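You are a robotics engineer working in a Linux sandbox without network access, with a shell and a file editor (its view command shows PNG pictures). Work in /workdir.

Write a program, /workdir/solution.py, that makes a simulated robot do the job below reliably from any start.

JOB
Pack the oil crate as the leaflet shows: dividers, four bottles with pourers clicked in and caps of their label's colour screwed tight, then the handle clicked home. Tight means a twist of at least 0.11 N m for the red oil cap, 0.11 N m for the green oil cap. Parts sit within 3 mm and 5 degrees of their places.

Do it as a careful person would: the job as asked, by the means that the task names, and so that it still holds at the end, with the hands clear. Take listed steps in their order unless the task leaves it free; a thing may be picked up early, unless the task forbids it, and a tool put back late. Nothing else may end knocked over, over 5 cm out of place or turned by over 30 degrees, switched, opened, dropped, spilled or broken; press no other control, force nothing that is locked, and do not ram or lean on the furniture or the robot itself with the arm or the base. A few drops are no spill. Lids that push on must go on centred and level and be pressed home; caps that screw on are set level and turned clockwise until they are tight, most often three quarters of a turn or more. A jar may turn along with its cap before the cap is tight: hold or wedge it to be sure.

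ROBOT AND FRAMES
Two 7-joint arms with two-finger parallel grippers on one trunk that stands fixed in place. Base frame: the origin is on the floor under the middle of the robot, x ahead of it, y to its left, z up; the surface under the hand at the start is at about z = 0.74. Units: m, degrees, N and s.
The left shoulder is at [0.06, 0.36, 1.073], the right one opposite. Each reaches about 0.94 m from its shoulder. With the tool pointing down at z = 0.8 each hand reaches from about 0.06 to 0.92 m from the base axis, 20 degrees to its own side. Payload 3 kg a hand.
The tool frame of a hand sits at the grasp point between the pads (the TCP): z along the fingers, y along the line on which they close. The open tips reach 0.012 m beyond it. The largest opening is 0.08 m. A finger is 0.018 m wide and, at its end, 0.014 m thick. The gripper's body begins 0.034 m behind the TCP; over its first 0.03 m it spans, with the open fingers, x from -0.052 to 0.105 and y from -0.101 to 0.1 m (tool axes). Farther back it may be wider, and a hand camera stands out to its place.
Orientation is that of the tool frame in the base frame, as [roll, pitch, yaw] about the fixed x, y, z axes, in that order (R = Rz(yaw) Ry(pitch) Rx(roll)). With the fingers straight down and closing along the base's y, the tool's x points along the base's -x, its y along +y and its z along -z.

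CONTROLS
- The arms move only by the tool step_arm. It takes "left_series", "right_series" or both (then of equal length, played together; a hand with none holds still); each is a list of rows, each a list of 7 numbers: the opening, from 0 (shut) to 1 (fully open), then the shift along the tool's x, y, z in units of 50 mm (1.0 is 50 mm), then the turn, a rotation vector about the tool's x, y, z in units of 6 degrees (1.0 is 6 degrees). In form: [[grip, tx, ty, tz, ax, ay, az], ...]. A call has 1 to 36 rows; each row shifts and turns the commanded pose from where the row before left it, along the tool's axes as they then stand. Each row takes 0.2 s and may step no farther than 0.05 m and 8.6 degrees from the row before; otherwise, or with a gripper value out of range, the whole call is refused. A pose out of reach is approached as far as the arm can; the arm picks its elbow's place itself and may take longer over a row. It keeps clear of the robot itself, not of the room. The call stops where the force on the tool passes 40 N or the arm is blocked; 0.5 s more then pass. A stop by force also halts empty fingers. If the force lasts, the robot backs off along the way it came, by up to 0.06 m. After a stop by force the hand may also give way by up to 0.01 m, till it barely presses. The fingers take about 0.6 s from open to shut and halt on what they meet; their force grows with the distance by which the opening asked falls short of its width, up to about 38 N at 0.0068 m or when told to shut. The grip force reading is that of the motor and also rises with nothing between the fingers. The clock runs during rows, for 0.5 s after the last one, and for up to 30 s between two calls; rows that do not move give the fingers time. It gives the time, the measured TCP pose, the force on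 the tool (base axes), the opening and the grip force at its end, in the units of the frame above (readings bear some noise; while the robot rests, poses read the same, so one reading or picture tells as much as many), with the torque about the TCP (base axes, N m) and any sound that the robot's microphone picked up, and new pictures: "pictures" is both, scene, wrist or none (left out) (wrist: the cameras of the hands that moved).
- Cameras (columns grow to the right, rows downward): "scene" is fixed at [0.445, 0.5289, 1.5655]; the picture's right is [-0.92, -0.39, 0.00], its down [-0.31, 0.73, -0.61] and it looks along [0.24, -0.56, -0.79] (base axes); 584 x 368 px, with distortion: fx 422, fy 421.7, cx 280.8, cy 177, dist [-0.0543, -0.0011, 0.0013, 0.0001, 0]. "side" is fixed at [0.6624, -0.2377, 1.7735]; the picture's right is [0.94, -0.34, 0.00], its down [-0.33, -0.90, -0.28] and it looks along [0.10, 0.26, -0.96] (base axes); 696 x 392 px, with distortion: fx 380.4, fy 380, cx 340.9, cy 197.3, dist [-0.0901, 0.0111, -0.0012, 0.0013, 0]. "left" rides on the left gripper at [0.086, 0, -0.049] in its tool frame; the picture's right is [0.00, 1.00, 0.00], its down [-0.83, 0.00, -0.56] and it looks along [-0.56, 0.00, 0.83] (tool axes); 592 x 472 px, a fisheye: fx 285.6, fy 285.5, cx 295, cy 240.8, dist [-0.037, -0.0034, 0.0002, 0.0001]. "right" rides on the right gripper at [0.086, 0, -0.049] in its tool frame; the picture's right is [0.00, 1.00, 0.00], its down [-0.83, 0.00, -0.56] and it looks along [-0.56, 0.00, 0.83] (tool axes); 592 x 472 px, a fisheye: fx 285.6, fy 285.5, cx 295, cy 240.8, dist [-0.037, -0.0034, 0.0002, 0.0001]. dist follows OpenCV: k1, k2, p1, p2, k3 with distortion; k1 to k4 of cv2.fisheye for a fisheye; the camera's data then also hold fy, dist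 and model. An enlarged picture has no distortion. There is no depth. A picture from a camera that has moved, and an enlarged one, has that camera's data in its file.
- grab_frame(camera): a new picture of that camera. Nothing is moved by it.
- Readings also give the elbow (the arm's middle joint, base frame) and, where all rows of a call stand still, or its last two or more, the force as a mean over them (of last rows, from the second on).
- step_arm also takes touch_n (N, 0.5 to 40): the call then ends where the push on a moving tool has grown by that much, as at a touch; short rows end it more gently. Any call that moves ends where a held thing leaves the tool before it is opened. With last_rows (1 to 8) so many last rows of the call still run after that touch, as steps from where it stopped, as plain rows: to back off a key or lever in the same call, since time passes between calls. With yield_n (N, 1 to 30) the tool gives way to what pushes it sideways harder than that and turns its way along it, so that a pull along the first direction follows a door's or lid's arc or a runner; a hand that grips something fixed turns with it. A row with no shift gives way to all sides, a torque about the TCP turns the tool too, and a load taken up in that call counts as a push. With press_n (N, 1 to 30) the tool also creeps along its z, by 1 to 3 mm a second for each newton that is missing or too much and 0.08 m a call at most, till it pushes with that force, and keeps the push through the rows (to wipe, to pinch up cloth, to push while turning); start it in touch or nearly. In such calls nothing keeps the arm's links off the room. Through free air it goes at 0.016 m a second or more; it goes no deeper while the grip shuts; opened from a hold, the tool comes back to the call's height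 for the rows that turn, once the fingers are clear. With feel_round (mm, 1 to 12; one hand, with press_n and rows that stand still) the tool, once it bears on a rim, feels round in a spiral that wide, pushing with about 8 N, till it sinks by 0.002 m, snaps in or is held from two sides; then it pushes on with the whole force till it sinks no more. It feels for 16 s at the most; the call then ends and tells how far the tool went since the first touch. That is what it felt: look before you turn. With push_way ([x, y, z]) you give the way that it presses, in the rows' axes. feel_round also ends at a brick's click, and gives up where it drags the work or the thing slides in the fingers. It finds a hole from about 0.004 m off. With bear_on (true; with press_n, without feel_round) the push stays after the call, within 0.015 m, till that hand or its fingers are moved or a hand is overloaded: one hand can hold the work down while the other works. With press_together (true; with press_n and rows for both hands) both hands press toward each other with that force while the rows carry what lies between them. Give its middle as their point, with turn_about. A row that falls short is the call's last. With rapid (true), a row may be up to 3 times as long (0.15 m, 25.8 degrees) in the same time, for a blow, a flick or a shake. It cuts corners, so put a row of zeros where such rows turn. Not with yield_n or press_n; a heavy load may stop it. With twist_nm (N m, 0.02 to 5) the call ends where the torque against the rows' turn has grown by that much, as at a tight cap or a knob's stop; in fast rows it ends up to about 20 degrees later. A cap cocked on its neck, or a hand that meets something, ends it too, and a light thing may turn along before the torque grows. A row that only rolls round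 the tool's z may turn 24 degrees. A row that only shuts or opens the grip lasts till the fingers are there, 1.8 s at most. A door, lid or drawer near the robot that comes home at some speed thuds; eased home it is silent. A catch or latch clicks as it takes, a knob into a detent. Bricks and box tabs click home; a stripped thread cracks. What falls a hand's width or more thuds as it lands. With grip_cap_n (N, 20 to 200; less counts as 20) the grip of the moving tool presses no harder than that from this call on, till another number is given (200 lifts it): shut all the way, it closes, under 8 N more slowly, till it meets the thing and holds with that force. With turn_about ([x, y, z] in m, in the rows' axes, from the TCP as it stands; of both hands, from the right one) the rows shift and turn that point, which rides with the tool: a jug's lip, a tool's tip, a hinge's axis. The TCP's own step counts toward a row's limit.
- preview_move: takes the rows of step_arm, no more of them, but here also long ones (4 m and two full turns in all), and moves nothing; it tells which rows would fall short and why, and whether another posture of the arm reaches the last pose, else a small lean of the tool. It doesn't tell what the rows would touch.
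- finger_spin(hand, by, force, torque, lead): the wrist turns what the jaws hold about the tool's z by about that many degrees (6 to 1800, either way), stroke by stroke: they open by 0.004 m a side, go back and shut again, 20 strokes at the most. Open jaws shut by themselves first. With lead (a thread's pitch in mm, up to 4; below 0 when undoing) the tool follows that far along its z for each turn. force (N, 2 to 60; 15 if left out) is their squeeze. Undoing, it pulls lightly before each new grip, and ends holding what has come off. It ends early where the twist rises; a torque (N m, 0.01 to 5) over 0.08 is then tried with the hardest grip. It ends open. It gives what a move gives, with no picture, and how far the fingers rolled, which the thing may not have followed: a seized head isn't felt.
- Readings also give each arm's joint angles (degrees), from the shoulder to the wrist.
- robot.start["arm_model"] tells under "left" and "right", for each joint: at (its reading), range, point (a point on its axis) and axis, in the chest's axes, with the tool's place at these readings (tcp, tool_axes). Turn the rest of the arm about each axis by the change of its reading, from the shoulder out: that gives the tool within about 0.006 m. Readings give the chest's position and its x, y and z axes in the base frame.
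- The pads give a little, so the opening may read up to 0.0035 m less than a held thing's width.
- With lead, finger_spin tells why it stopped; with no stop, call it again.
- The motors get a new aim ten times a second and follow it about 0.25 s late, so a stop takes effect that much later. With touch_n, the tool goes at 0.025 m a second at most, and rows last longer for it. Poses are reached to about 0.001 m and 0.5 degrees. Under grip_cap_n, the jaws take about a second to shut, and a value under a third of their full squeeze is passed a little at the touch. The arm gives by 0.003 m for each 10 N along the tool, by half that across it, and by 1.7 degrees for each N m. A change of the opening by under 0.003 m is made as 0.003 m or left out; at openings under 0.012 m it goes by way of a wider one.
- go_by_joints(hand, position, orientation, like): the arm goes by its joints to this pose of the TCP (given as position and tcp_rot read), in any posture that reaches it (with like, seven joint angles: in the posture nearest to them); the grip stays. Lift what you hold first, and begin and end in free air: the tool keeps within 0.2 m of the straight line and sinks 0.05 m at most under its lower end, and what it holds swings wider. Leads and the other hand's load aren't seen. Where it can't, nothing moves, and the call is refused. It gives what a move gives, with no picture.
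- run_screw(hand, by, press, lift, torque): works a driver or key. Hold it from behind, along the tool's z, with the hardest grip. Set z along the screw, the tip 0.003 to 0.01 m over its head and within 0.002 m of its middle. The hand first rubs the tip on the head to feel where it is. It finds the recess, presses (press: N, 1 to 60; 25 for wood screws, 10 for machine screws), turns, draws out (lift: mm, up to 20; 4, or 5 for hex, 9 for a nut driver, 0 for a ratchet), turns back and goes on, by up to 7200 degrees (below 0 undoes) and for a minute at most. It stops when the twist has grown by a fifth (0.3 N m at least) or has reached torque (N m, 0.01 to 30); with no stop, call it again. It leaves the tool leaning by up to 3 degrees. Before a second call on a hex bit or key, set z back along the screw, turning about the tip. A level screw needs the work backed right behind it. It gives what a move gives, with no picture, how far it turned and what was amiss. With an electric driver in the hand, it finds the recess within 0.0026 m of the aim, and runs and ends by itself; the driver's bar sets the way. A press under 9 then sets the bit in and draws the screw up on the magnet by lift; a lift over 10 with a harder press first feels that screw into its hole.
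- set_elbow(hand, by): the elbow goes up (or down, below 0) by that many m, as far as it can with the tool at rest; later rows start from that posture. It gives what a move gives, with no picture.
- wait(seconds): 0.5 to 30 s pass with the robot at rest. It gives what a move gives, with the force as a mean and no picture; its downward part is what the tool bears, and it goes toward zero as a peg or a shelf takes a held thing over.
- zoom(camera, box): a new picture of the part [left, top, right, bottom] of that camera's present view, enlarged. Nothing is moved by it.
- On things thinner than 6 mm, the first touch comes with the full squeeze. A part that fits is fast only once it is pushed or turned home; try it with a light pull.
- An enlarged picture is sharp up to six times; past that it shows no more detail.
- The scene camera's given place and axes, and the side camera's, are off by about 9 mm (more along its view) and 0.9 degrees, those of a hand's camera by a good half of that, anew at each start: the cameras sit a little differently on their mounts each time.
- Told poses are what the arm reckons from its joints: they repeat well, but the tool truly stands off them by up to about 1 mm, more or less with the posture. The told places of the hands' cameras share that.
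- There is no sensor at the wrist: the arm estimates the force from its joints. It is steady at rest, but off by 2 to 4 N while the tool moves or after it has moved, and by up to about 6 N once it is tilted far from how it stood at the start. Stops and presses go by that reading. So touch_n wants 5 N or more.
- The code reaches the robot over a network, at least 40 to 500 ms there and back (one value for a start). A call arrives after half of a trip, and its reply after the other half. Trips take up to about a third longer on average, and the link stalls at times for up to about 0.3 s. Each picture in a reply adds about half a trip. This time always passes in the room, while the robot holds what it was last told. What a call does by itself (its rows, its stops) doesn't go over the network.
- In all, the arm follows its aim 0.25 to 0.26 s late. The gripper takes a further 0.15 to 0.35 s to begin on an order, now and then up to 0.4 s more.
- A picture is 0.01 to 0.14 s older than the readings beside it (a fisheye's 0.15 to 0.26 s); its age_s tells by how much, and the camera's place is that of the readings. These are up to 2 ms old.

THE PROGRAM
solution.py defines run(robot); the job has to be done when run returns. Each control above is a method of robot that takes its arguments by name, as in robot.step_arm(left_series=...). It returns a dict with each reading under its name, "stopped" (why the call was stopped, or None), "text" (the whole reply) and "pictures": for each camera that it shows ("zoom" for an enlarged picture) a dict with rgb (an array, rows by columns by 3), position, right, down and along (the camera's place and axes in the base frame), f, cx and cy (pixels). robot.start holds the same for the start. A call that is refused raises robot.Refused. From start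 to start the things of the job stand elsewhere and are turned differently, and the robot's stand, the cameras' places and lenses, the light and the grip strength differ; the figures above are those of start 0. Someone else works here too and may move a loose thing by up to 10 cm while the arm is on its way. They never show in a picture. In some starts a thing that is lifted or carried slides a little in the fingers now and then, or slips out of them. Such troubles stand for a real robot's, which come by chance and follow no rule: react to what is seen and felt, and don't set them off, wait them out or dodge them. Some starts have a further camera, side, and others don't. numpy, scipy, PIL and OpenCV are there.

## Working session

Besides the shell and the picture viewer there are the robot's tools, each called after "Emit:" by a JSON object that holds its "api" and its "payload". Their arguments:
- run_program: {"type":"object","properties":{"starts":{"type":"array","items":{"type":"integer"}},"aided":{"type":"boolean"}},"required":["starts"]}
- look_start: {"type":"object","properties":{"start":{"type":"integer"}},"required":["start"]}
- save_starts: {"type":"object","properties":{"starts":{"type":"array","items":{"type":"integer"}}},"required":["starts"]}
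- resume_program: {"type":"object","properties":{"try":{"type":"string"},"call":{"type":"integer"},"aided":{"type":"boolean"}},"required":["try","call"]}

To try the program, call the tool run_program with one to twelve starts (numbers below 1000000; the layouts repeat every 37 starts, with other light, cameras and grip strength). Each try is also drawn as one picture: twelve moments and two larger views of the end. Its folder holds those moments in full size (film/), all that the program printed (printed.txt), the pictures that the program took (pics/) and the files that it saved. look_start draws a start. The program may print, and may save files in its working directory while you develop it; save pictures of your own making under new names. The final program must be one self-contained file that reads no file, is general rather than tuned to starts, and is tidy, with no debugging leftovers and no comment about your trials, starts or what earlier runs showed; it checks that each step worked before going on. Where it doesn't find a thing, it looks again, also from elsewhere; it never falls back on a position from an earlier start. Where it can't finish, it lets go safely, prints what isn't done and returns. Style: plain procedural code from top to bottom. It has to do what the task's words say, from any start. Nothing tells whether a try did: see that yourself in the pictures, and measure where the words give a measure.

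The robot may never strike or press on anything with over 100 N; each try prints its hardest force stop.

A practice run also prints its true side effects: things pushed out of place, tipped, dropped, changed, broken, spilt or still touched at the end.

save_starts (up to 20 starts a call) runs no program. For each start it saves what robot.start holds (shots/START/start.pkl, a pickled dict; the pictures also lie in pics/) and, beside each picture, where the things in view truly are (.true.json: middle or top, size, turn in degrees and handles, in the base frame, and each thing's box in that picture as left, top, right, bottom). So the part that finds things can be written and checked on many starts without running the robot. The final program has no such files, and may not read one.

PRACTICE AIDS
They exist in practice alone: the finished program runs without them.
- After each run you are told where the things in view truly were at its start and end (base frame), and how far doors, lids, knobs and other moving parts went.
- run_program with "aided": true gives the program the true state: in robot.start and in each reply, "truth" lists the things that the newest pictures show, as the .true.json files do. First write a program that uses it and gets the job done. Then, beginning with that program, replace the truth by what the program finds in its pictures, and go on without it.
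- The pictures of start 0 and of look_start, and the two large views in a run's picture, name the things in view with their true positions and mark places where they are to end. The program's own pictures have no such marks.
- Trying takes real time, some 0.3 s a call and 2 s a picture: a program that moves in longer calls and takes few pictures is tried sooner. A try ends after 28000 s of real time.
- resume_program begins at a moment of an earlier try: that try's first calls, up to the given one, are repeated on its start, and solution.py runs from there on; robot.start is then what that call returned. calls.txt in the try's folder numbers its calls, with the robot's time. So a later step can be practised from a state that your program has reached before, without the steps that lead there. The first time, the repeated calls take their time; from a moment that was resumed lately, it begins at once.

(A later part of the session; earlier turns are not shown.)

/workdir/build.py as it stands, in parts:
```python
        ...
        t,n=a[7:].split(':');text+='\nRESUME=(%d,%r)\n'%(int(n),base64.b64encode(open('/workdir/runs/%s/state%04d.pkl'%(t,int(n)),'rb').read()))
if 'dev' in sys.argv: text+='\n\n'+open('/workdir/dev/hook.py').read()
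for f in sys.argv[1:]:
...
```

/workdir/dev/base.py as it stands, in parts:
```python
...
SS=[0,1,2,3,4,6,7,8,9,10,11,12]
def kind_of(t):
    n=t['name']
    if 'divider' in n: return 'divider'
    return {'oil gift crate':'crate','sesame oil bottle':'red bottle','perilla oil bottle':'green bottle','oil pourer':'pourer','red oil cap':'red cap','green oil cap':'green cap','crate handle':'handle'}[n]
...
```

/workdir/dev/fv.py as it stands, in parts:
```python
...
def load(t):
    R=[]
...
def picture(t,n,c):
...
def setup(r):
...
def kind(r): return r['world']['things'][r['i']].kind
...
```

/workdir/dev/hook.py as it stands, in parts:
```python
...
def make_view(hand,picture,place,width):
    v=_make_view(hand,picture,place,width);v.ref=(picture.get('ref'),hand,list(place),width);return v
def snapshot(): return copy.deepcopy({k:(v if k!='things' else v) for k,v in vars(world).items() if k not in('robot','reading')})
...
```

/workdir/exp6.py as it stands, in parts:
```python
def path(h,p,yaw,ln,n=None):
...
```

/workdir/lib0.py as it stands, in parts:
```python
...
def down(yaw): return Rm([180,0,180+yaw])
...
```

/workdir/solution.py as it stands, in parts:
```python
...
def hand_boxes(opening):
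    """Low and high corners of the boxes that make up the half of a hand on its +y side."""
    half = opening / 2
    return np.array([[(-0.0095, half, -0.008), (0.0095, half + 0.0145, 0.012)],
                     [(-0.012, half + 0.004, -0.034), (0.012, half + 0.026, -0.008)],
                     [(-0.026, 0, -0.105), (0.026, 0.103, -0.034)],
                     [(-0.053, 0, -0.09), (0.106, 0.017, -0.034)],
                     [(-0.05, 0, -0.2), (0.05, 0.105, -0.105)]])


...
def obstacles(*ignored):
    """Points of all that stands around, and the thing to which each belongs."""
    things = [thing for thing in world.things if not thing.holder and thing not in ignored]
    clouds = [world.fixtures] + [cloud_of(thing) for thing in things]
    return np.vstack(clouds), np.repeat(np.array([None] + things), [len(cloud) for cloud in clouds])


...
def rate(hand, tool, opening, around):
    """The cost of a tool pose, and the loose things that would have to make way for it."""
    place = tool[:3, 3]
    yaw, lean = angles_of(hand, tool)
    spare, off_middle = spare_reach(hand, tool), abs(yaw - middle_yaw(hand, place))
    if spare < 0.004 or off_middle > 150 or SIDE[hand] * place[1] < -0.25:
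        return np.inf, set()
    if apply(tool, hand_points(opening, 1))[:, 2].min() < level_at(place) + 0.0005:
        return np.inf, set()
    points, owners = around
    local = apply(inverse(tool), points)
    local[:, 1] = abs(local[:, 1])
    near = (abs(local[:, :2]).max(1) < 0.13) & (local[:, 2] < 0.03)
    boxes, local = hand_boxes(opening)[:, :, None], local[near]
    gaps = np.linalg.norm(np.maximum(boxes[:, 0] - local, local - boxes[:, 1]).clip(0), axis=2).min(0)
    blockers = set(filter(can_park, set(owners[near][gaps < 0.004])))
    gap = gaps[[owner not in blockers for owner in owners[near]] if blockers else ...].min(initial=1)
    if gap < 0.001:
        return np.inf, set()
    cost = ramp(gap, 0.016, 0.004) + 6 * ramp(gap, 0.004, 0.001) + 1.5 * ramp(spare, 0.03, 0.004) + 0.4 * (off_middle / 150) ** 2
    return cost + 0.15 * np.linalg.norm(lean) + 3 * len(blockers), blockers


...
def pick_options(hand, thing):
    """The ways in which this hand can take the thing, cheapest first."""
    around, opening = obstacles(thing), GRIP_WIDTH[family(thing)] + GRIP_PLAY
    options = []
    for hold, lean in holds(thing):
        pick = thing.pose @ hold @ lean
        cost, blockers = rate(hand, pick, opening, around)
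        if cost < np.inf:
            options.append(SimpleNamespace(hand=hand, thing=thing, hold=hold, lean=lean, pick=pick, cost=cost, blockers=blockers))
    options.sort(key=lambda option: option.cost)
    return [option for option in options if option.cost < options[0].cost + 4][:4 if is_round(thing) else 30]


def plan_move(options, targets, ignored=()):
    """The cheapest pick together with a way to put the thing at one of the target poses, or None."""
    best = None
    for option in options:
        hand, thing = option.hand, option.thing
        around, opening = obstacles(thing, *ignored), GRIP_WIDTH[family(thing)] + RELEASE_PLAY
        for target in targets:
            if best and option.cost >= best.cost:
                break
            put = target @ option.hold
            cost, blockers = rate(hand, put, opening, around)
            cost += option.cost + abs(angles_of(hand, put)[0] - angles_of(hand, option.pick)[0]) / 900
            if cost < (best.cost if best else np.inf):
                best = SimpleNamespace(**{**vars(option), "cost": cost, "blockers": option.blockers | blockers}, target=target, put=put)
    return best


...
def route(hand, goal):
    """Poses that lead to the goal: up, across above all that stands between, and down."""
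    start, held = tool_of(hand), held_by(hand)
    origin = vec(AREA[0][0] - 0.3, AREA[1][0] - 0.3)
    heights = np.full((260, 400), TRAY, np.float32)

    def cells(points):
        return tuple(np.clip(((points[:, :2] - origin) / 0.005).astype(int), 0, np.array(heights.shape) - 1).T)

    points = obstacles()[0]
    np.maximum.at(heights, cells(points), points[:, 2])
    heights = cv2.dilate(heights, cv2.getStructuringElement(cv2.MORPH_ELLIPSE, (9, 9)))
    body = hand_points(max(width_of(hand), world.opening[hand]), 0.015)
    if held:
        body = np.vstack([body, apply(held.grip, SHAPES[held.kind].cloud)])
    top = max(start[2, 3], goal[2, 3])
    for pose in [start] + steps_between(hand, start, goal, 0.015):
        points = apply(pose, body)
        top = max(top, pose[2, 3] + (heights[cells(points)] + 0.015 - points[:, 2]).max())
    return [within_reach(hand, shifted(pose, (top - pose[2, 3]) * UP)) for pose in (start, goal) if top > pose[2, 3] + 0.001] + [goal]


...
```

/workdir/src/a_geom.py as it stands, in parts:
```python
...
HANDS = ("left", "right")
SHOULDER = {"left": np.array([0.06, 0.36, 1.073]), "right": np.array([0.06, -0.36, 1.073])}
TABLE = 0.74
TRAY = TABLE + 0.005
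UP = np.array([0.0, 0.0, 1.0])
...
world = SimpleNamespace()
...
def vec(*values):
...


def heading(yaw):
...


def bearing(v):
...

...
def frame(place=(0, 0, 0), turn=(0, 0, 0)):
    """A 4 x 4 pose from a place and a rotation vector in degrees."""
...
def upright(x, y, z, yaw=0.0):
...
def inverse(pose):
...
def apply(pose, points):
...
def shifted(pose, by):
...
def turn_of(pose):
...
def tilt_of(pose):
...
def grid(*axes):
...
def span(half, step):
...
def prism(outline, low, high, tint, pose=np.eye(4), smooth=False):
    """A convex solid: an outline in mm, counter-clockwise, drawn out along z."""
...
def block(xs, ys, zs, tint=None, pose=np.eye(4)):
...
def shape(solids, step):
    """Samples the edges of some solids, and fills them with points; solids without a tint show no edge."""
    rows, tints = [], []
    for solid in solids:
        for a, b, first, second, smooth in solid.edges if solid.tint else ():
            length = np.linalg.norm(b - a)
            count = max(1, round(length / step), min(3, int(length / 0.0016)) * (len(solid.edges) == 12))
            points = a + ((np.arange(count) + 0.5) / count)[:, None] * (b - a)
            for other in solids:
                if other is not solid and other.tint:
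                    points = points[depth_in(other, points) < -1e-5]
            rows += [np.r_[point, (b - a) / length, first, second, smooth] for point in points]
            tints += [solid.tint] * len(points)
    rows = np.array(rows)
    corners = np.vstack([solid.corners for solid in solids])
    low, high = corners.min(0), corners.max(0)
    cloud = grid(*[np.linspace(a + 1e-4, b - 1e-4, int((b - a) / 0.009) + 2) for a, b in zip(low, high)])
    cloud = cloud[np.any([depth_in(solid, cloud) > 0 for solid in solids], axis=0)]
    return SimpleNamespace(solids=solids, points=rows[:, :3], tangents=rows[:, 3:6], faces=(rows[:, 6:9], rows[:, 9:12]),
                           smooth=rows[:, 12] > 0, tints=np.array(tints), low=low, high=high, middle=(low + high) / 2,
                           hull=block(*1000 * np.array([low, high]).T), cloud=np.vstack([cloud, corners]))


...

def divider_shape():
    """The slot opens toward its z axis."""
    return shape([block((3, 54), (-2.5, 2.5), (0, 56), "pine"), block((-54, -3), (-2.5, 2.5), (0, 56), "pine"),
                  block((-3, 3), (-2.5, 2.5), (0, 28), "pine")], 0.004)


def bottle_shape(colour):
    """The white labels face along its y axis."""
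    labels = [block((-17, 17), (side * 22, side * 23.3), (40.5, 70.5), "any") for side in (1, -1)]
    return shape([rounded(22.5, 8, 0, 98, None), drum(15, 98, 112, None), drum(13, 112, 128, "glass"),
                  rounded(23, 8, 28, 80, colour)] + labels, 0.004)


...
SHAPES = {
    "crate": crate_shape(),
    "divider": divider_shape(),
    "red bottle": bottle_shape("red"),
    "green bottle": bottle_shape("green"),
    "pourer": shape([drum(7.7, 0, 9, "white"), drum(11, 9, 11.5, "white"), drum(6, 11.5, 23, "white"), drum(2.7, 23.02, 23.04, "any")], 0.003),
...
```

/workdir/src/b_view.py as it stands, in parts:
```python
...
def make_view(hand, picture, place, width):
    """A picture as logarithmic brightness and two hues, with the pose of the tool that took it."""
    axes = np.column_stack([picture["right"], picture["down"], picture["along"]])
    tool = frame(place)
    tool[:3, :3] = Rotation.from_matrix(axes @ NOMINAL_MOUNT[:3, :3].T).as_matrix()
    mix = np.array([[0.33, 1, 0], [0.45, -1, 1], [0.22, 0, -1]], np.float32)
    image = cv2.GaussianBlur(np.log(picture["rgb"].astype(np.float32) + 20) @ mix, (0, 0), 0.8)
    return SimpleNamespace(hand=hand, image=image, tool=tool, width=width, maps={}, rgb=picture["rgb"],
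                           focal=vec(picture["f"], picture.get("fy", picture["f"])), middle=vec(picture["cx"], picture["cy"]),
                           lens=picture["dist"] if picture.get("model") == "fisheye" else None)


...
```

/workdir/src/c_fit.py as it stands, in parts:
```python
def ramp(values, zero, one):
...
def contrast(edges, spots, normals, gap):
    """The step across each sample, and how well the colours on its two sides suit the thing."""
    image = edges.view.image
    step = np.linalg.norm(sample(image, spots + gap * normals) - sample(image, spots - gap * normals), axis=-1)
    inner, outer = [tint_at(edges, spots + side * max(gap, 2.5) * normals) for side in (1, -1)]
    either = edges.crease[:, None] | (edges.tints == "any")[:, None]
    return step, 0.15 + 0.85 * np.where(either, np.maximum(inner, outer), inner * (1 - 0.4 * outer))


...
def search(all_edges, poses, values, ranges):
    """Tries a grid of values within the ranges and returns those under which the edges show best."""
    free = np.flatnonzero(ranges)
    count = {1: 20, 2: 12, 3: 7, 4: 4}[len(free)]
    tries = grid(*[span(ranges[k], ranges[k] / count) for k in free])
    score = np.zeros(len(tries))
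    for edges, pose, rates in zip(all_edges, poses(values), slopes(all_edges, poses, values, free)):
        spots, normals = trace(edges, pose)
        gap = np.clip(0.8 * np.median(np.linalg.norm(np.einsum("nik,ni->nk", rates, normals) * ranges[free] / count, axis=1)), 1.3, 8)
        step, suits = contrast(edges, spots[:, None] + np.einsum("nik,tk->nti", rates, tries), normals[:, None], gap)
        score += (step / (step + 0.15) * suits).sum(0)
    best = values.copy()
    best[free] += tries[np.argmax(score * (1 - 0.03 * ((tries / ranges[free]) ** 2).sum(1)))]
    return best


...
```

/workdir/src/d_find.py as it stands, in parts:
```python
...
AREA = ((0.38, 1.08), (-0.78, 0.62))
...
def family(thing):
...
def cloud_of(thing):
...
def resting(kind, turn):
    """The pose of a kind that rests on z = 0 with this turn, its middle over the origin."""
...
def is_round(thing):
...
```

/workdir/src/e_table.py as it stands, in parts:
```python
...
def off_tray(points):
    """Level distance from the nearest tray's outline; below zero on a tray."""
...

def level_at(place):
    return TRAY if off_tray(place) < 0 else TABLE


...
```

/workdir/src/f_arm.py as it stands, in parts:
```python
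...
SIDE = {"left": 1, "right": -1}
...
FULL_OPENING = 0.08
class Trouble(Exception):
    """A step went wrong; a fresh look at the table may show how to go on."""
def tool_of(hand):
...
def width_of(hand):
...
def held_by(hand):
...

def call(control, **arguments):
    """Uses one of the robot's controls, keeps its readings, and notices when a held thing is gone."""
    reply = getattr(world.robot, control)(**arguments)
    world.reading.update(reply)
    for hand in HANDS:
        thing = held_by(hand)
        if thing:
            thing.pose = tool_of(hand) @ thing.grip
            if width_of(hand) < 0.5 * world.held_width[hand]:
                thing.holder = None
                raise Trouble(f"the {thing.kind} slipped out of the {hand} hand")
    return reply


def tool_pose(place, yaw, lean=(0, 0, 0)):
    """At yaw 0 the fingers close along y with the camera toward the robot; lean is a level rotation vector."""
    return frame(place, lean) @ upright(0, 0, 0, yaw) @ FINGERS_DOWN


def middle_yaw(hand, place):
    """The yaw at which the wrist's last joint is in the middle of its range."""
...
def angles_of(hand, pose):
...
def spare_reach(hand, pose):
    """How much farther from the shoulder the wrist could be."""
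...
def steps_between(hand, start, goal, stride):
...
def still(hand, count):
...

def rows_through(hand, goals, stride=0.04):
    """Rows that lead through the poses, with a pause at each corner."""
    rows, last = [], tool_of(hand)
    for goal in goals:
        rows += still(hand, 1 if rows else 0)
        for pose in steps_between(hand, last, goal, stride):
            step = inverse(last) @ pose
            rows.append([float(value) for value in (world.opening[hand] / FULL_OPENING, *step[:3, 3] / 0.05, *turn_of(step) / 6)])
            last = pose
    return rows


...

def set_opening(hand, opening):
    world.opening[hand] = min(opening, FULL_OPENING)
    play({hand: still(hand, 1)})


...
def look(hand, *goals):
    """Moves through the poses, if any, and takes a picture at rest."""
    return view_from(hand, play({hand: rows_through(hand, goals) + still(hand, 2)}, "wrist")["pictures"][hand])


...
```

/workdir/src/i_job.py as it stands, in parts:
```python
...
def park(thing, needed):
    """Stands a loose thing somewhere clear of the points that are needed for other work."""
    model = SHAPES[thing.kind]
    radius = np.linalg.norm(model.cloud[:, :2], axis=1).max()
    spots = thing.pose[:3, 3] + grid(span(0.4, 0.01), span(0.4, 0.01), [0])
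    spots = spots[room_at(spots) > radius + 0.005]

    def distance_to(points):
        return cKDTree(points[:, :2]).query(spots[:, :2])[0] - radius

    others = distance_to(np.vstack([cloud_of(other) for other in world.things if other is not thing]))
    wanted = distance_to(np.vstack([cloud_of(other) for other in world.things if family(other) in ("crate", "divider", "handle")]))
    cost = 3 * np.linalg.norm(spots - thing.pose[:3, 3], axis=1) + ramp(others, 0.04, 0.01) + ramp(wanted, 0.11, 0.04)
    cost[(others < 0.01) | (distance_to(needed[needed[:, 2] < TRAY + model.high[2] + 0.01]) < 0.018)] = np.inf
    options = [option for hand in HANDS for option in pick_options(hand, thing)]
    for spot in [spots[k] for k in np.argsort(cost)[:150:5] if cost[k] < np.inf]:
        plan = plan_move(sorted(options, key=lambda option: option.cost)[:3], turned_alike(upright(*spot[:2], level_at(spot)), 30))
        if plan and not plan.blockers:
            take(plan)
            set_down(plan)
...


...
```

```bash
cd /workdir && cp -r src src_v1 && python - <<'E'
import re
def sub(f,a,b,n=1):
    s=open(f).read();assert s.count(a)>=1,(f,a[:60]);open(f,'w').write(s.replace(a,b) if n==0 else s.replace(a,b,n))
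# ---- geometry
f='src/a_geom.py'
sub(f,"count = max(1, round(length / step), min(3, int(length / 0.0016)) * (len(solid.edges) == 12))","count = max(1, round(length / step), min(4, int(length / 0.0012)) * (len(solid.edges) < 20))")
s=open(f).read();a=s.index("def divider_shape");b=s.index("def bottle_shape")
open(f,'w').write(s[:a]+'''def divider_shape():
    """The slot opens toward its z axis."""
    half = [(3, 0), (54, 0), (54, 56), (5, 56), (3, 54)]
    halves = [prism(half, -2.5, 2.5, "pine", upright(0, 0, 0, yaw) @ frame(turn=(90, 0, 0))) for yaw in (0, 180)]
    return shape(halves + [block((-3, 3), (-2.5, 2.5), (0, 28), "pine")], 0.005)


'''+s[b:])
f='src/b_view.py'
sub(f,"maps={}, rgb=picture[\"rgb\"],","maps={},")
sub('dev/hook.py',"v.ref=(picture.get('ref'),hand,list(place),width)","v.ref=(picture.get('ref'),hand,list(place),width)")
sub('dev/base.py',"def kind_of(t):","_mv=make_view\ndef make_view(h,p,*a):\n    v=_mv(h,p,*a);v.rgb=p['rgb'];return v\ndef kind_of(t):")
# ---- search
f='src/c_fit.py'
sub(f,'''        gap = np.clip(0.8 * np.median(np.linalg.norm(np.einsum("nik,ni->nk", rates, normals) * ranges[free] / count, axis=1)), 1.3, 8)
        step, suits = contrast(edges, spots[:, None] + np.einsum("nik,tk->nti", rates, tries), normals[:, None], gap)
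        score += (step / (step + 0.15) * suits).sum(0)
''','''        stride = np.linalg.norm(np.einsum("nik,ni->nk", rates, normals) * ranges[free] / count, axis=1)
        gap = np.clip(0.7 * stride, 1.3, 8)[:, None, None]
        step, suits = contrast(edges, spots[:, None] + np.einsum("nik,tk->nti", rates, tries), normals[:, None], gap)
        score += ramp(stride, 0, 0.3 * stride.max() + 1e-9) @ (step / (step + 0.15) * suits)
''')
sub(f,"side * max(gap, 2.5) * normals","side * np.maximum(gap, 2.5) * normals")
# ---- arm
f='src/f_arm.py'
s=open(f).read()
a=s.index("def call(");b=s.index("def tool_pose")
s=s[:a]+'''def call(control, **arguments):
    """Uses one of the robot's controls, keeps its readings, and notices when a held thing is gone."""
    reply = getattr(world.robot, control)(**arguments)
    world.reading.update(reply)
    for hand in HANDS:
        moved = hand + "_series" in arguments or arguments.get("hand") == hand
        if moved and (reply["stopped"] or "press_n" in arguments or control == "finger_spin"):
            world.aim[hand] = tool_of(hand)
    for hand in HANDS:
        thing = held_by(hand)
        if thing:
            thing.pose = tool_of(hand) @ thing.grip
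            if width_of(hand) < 0.5 * world.held_width[hand]:
                thing.holder = None
                raise Trouble(f"the {thing.kind} slipped out of the {hand} hand")
    return reply


'''+s[b:]
a=s.index("def rows_through");b=s.index("def set_opening")
s=s[:a]+'''def rows_through(hand, goals, stride=0.04, pause=True):
    """Rows that lead from the present aim through the poses."""
    rows, last = [], world.aim[hand]
    for goal in goals:
        rows += still(hand, 1 if rows and pause else 0)
        for pose in steps_between(hand, last, goal, stride):
            step = inverse(last) @ pose
            rows.append([float(value) for value in (world.opening[hand] / FULL_OPENING, *step[:3, 3] / 0.05, *turn_of(step) / 6)])
            last = pose
    return rows


def play(series, pictures="none", **options):
    """Plays rows for one hand or both; returns the last reply."""
    count = max(map(len, series.values()))
    for first in range(0, count, 36):
        parts = {hand: (rows + still(hand, count))[:count][first:first + 36] for hand, rows in series.items()}
        for hand, rows in parts.items():
            for row in np.array(rows):
                world.aim[hand] = world.aim[hand] @ frame(0.05 * row[1:4], 6 * row[4:])
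        reply = call("step_arm", **{hand + "_series": rows for hand, rows in parts.items()}, **options,
                     pictures=pictures if first + 36 >= count else "none")
        if reply["stopped"] and not options:
            raise Trouble(f"the arm was stopped: {reply['stopped']}")
        if reply["stopped"]:
            break
    return reply


def is_at(hand, goal):
    miss = inverse(tool_of(hand)) @ goal
    return np.linalg.norm(miss[:3, 3]) < 0.0025 and np.linalg.norm(turn_of(miss)) < 1.2


def move(hand, *goals, stride=0.04, pictures="none"):
    """Moves through the poses and makes sure that the last one is reached."""
    for _ in range(3):
        reply = play({hand: rows_through(hand, goals, stride) + still(hand, 2 * (pictures != "none"))}, pictures)
        if not goals or is_at(hand, goals[-1]):
            return reply
        world.aim[hand], goals = tool_of(hand), goals[-1:]
    raise Trouble(f"the {hand} arm doesn't reach its aim")


def can_reach(hand, *goals):
    rows = rows_through(hand, goals, 0.2, False)
    rows = [np.array(rows[k:k + 3]) for k in range(0, len(rows), 3)]
    poses = [np.linalg.multi_dot([np.eye(4)] + [frame(0.05 * row[1:4], 6 * row[4:]) for row in group]) for group in rows]
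    rows = [[1.0, *map(float, pose[:3, 3] / 0.05), *map(float, turn_of(pose) / 6)] for pose in poses]
    return "short" not in world.robot.preview_move(**{hand + "_series": rows})["text"]


def feel(hand, by, force):
    """Moves slowly till something is touched; tells whether it was."""
    return bool(play({hand: rows_through(hand, [shifted(world.aim[hand], by)], 0.004)}, touch_n=force)["stopped"])


def lift(hand, height):
    play({hand: rows_through(hand, [shifted(world.aim[hand], height * UP)], 0.02)})


def is_held_up(hand):
    return tool_of(hand)[2, 3] - world.aim[hand][2, 3] > 0.0016


def wiggle(hand):
    """Slides the tool round in a small level spiral and back to its middle."""
    spiral = [shifted(world.aim[hand], 0.000125 * k * heading(40 * k)) for k in (*range(4, 25), 12, 0)]
    play({hand: rows_through(hand, spiral, pause=False)})


'''+s[b:]
s=s.replace('''play({hand: rows_through(hand, goals) + still(hand, 2)}, "wrist")["pictures"][hand])''','''move(hand, *goals, pictures="wrist")["pictures"][hand])''')
open(f,'w').write(s)
E
cat > src/g_plan.py <<'E'


# ---------------------------------------------------------------- choosing grips and ways

# For each family: how wide it is between the pads, and how much wider the fingers open around it.
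GRIP_WIDTH = {"crate": 0.0088, "divider": 0.005, "bottle": 0.026, "pourer": 0.012, "cap": 0.032, "handle": 0.013}
GRIP_PLAY = {"crate": 0.016, "divider": 0.024, "bottle": 0.016, "pourer": 0.014, "cap": 0.016, "handle": 0.016}
RELEASE_PLAY = 0.008

# Where along its axis a toppled thing is held, and how wide it is there.
TOPPLED_GRIP = {"bottle": (0.12, 0.026), "pourer": (0.0103, 0.022), "cap": (0.015, 0.032)}


def hand_boxes(opening):
    """Low and high corners of the boxes that make up the half of a hand on its +y side."""
    half = opening / 2
    return np.array([[(-0.0095, half, -0.008), (0.0095, half + 0.0145, 0.012)],
                     [(-0.012, half + 0.004, -0.034), (0.012, half + 0.026, -0.008)],
                     [(-0.026, 0, -0.105), (0.026, 0.103, -0.034)],
                     [(-0.053, 0, -0.09), (0.106, 0.017, -0.034)],
                     [(-0.05, 0, -0.2), (0.05, 0.105, -0.105)]])


def hand_points(opening, step):
    half = np.vstack([grid(*[np.linspace(a, b, int((b - a) / step) + 2) for a, b in box.T]) for box in hand_boxes(opening)])
    return np.vstack([half, half * (1, -1, 1)])


HAND_CORNERS = hand_points(0.04, 1)


def obstacles(*ignored):
    """Points of all that stands around, and the thing to which each belongs."""
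    things = [thing for thing in world.things if not thing.holder and thing not in ignored]
    clouds = [world.fixtures] + [cloud_of(thing) for thing in things]
    return np.vstack(clouds), np.repeat(np.array([None] + things), [len(cloud) for cloud in clouds])


def is_toppled(thing):
    return family(thing) in TOPPLED_GRIP and tilt_of(thing.pose) > 20


def can_park(thing):
    return thing is not None and not thing.seat and family(thing) in TOPPLED_GRIP


def rate(hand, tool, opening, around):
    """The cost of a tool pose, and the loose things that would have to make way for it."""
    place = tool[:3, 3]
    yaw, _ = angles_of(hand, tool)
    spare, off_middle = spare_reach(hand, tool), abs(yaw - middle_yaw(hand, place))
    if spare < 0.004 or off_middle > 150 or SIDE[hand] * place[1] < -0.25:
        return np.inf, set()
    corners = apply(tool, HAND_CORNERS)
    if (corners[:, 2] - level_at(corners)).min() < 0.0005:
        return np.inf, set()
    points, owners = around
    local = apply(inverse(tool), points)
    local[:, 1] = abs(local[:, 1])
    near = (abs(local[:, :2]).max(1) < 0.13) & (local[:, 2] < 0.03)
    boxes, local = hand_boxes(opening)[:, :, None], local[near]
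    gaps = np.linalg.norm(np.maximum(boxes[:, 0] - local, local - boxes[:, 1]).clip(0), axis=2).min(0)
    blockers = set(filter(can_park, set(owners[near][gaps < 0.004])))
    gap = gaps[[owner not in blockers for owner in owners[near]] if blockers else ...].min(initial=1)
    if gap < 0.001:
        return np.inf, set()
    cost = ramp(gap, 0.016, 0.004) + 6 * ramp(gap, 0.004, 0.001) + ramp(spare, 0.02, 0.004) + 0.4 * (off_middle / 150) ** 2
    return cost + 3 * len(blockers), blockers


def way_to_hold(hold, width, cost=0.0, lean=np.eye(4), rest=np.eye(4)):
    """The tool's pose in a thing's axes; the thing may have to follow a lean of the tool, and may be put down at a slant."""
    return SimpleNamespace(hold=hold, width=width, cost=cost, lean=lean, rest=rest)


def toppled_holds(thing):
    """Holds from the side of the thing's top, each with the least slant at which it can then be put down."""
    (height, width), tilt = TOPPLED_GRIP[family(thing)], tilt_of(thing.pose)
    upward = thing.pose[2, :3]
    spins = [bearing(-upward)] if tilt < 170 else range(0, 360, 30)
    rests = [resting(thing.kind, (0, slant, 0)) for slant in np.arange(0, tilt + 2, 2)]
    ways = []
    for spin, pitch, yaw, beyond in grid(spins, span(54, 3), (0, 180), (0, 0.003, 0.006)):
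        hold = frame((0, 0, height), (0, pitch - tilt, 0)) @ tool_pose((0, 0, beyond), yaw)
        rest = next((rest for rest in rests if apply(rest @ hold, HAND_CORNERS)[:, 2].min() > 0.002), None)
        if rest is not None:
            spun = upright(0, 0, 0, spin)
            steepest = max(abs(pitch), abs(pitch - tilt + tilt_of(rest)))
            ways.append(way_to_hold(spun @ hold, width, 0.15 * tilt_of(rest) + 0.02 * steepest + 50 * beyond, rest=rest @ inverse(spun)))
    return ways


def holds(thing):
    width = GRIP_WIDTH[family(thing)]
    if is_toppled(thing):
        return toppled_holds(thing)
    if family(thing) == "crate":
        return [way_to_hold(upright(0, 0, 0, side) @ tool_pose((0.0556, along, 0.058), yaw), width)
                for side, along, yaw in grid(range(0, 360, 90), (-0.027, 0.027), (90, -90))]
    if family(thing) == "divider":
        top = frame((0, 0, 0.047)) if tilt_of(thing.pose) < 90 else frame((0, 0, 0.009), (180, 0, 0))
        ways = [way_to_hold(top @ tool_pose((along, 0, 0), yaw), width, 60 * abs(along) + 0.2 * abs(roll),
                            frame((0, 0, 0.041), (roll, 0, 0)) @ frame((0, 0, -0.041)))
                for along, yaw, roll in grid((0, -0.016, 0.016), (0, 180), span(14, 2))]
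        return [way for way in ways if tilt_of(thing.pose @ way.hold @ way.lean) > 173]
    if family(thing) == "handle":
        return [way_to_hold(tool_pose((0, 0, 0.15), yaw, (roll, 0, 0)), width, 0.15 * abs(roll)) for yaw, roll in grid((0, 180), span(24, 3))]
    height = {"bottle": 0.121, "pourer": 0.025, "cap": 0.027}[family(thing)]
    return [way_to_hold(tool_pose((0, 0, height), yaw) @ frame(turn=(0, pitch, 0)), width, 0.6 * abs(pitch))
            for yaw, pitch in grid(range(0, 360, 15), span(14, 7))]


def pick_options(hand, thing):
    """The ways in which this hand can take the thing, cheapest first."""
    around, options = obstacles(thing), []
    for way in sorted(holds(thing), key=lambda way: way.cost):
        if options and way.cost > min(option.cost for option in options) + 4:
            break
        pick = thing.pose @ way.hold @ way.lean
        cost, blockers = rate(hand, pick, way.width + GRIP_PLAY[family(thing)], around)
        if cost < np.inf:
            options.append(SimpleNamespace(**{**vars(way), "cost": way.cost + cost}, hand=hand, thing=thing, pick=pick, blockers=blockers))
    return sorted(options, key=lambda option: option.cost)[:4 if is_round(thing) else 30]


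def all_pick_options(thing):
    return sorted((option for hand in HANDS for option in pick_options(hand, thing)), key=lambda option: option.cost)


def plan_move(options, targets, ignored=()):
    """The cheapest pick together with a way to put the thing at one of the target poses, or None."""
    best = None
    for option in options:
        hand, around = option.hand, obstacles(option.thing, *ignored)
        for target in targets:
            if best and option.cost >= best.cost:
                break
            put = target @ option.rest @ option.hold
            cost, blockers = rate(hand, put, option.width + RELEASE_PLAY, around)
            cost += option.cost + abs(angles_of(hand, put)[0] - angles_of(hand, option.pick)[0]) / 900
            if cost < (best.cost if best else np.inf):
                best = SimpleNamespace(**{**vars(option), "cost": cost, "blockers": option.blockers | blockers},
                                       target=target @ option.rest, put=put)
    return best


def turned_alike(pose, step):
    return [pose @ upright(0, 0, 0, yaw) for yaw in range(0, 360, step)]


def within_reach(hand, tool):
    toward = heading(bearing(SHOULDER[hand] - tool[:3, 3]))
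    while spare_reach(hand, tool) < 0.004:
        tool = shifted(tool, 0.003 * toward)
    return tool


def route(hand, goal):
    """Poses that lead to the goal: up, across above all that stands between, and down."""
    start, held = world.aim[hand], held_by(hand)
    origin = vec(AREA[0][0] - 0.3, AREA[1][0] - 0.3)
    heights = np.full((260, 400), TRAY, np.float32)

    def cells(points):
        return tuple(np.clip(((points[:, :2] - origin) / 0.005).astype(int), 0, np.array(heights.shape) - 1).T)

    points = obstacles()[0]
    np.maximum.at(heights, cells(points), points[:, 2])
    heights = cv2.dilate(heights, cv2.getStructuringElement(cv2.MORPH_ELLIPSE, (9, 9)))
    body = hand_points(max(width_of(hand), world.opening[hand]), 0.015)
    if held:
        body = np.vstack([body, apply(held.grip, SHAPES[held.kind].cloud)])
    top = max(start[2, 3], goal[2, 3])
    for pose in [start] + steps_between(hand, start, goal, 0.015):
        points = apply(pose, body)
        top = max(top, pose[2, 3] + (heights[cells(points)] + 0.015 - points[:, 2]).max())
    return [within_reach(hand, shifted(pose, (top - pose[2, 3]) * UP)) for pose in (start, goal) if top > pose[2, 3] + 0.001] + [goal]
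E
python - <<'E'
def sub(f,a,b,n=1):
    s=open(f).read();assert s.count(a)>=1,(f,a[:60]);open(f,'w').write(s.replace(a,b,n))
sub('/workdir/src/e_table.py','''def level_at(place):
    return TRAY if off_tray(place) < 0 else TABLE''','''def level_at(points):
    return np.where(off_tray(points) < 0, TRAY, TABLE)[()]''')
E
cd /workdir && grep -n "grip \|change" runs/017_start0/log.txt | head -0; python - <<'E'
import sys;sys.path.insert(0,'/workdir/dev')
from fv import *
for t in ('017_start0','017_start4','017_start20','017_start31'):
  for r in load(t):
    if held(r) and kind(r)=='divider':
        try:
            th,vs=setup(r)
        except Exception as e: print(t,r['n'],'nopic');continue
        print(t,r['n'])
E
```

```text
017_start0 41 nopic
017_start0 43 nopic
017_start0 64 nopic
017_start4 28 nopic
017_start4 49 nopic
017_start20 17 nopic
017_start20 19 nopic
017_start20 41 nopic
017_start20 68 nopic
017_start31 43 nopic
```

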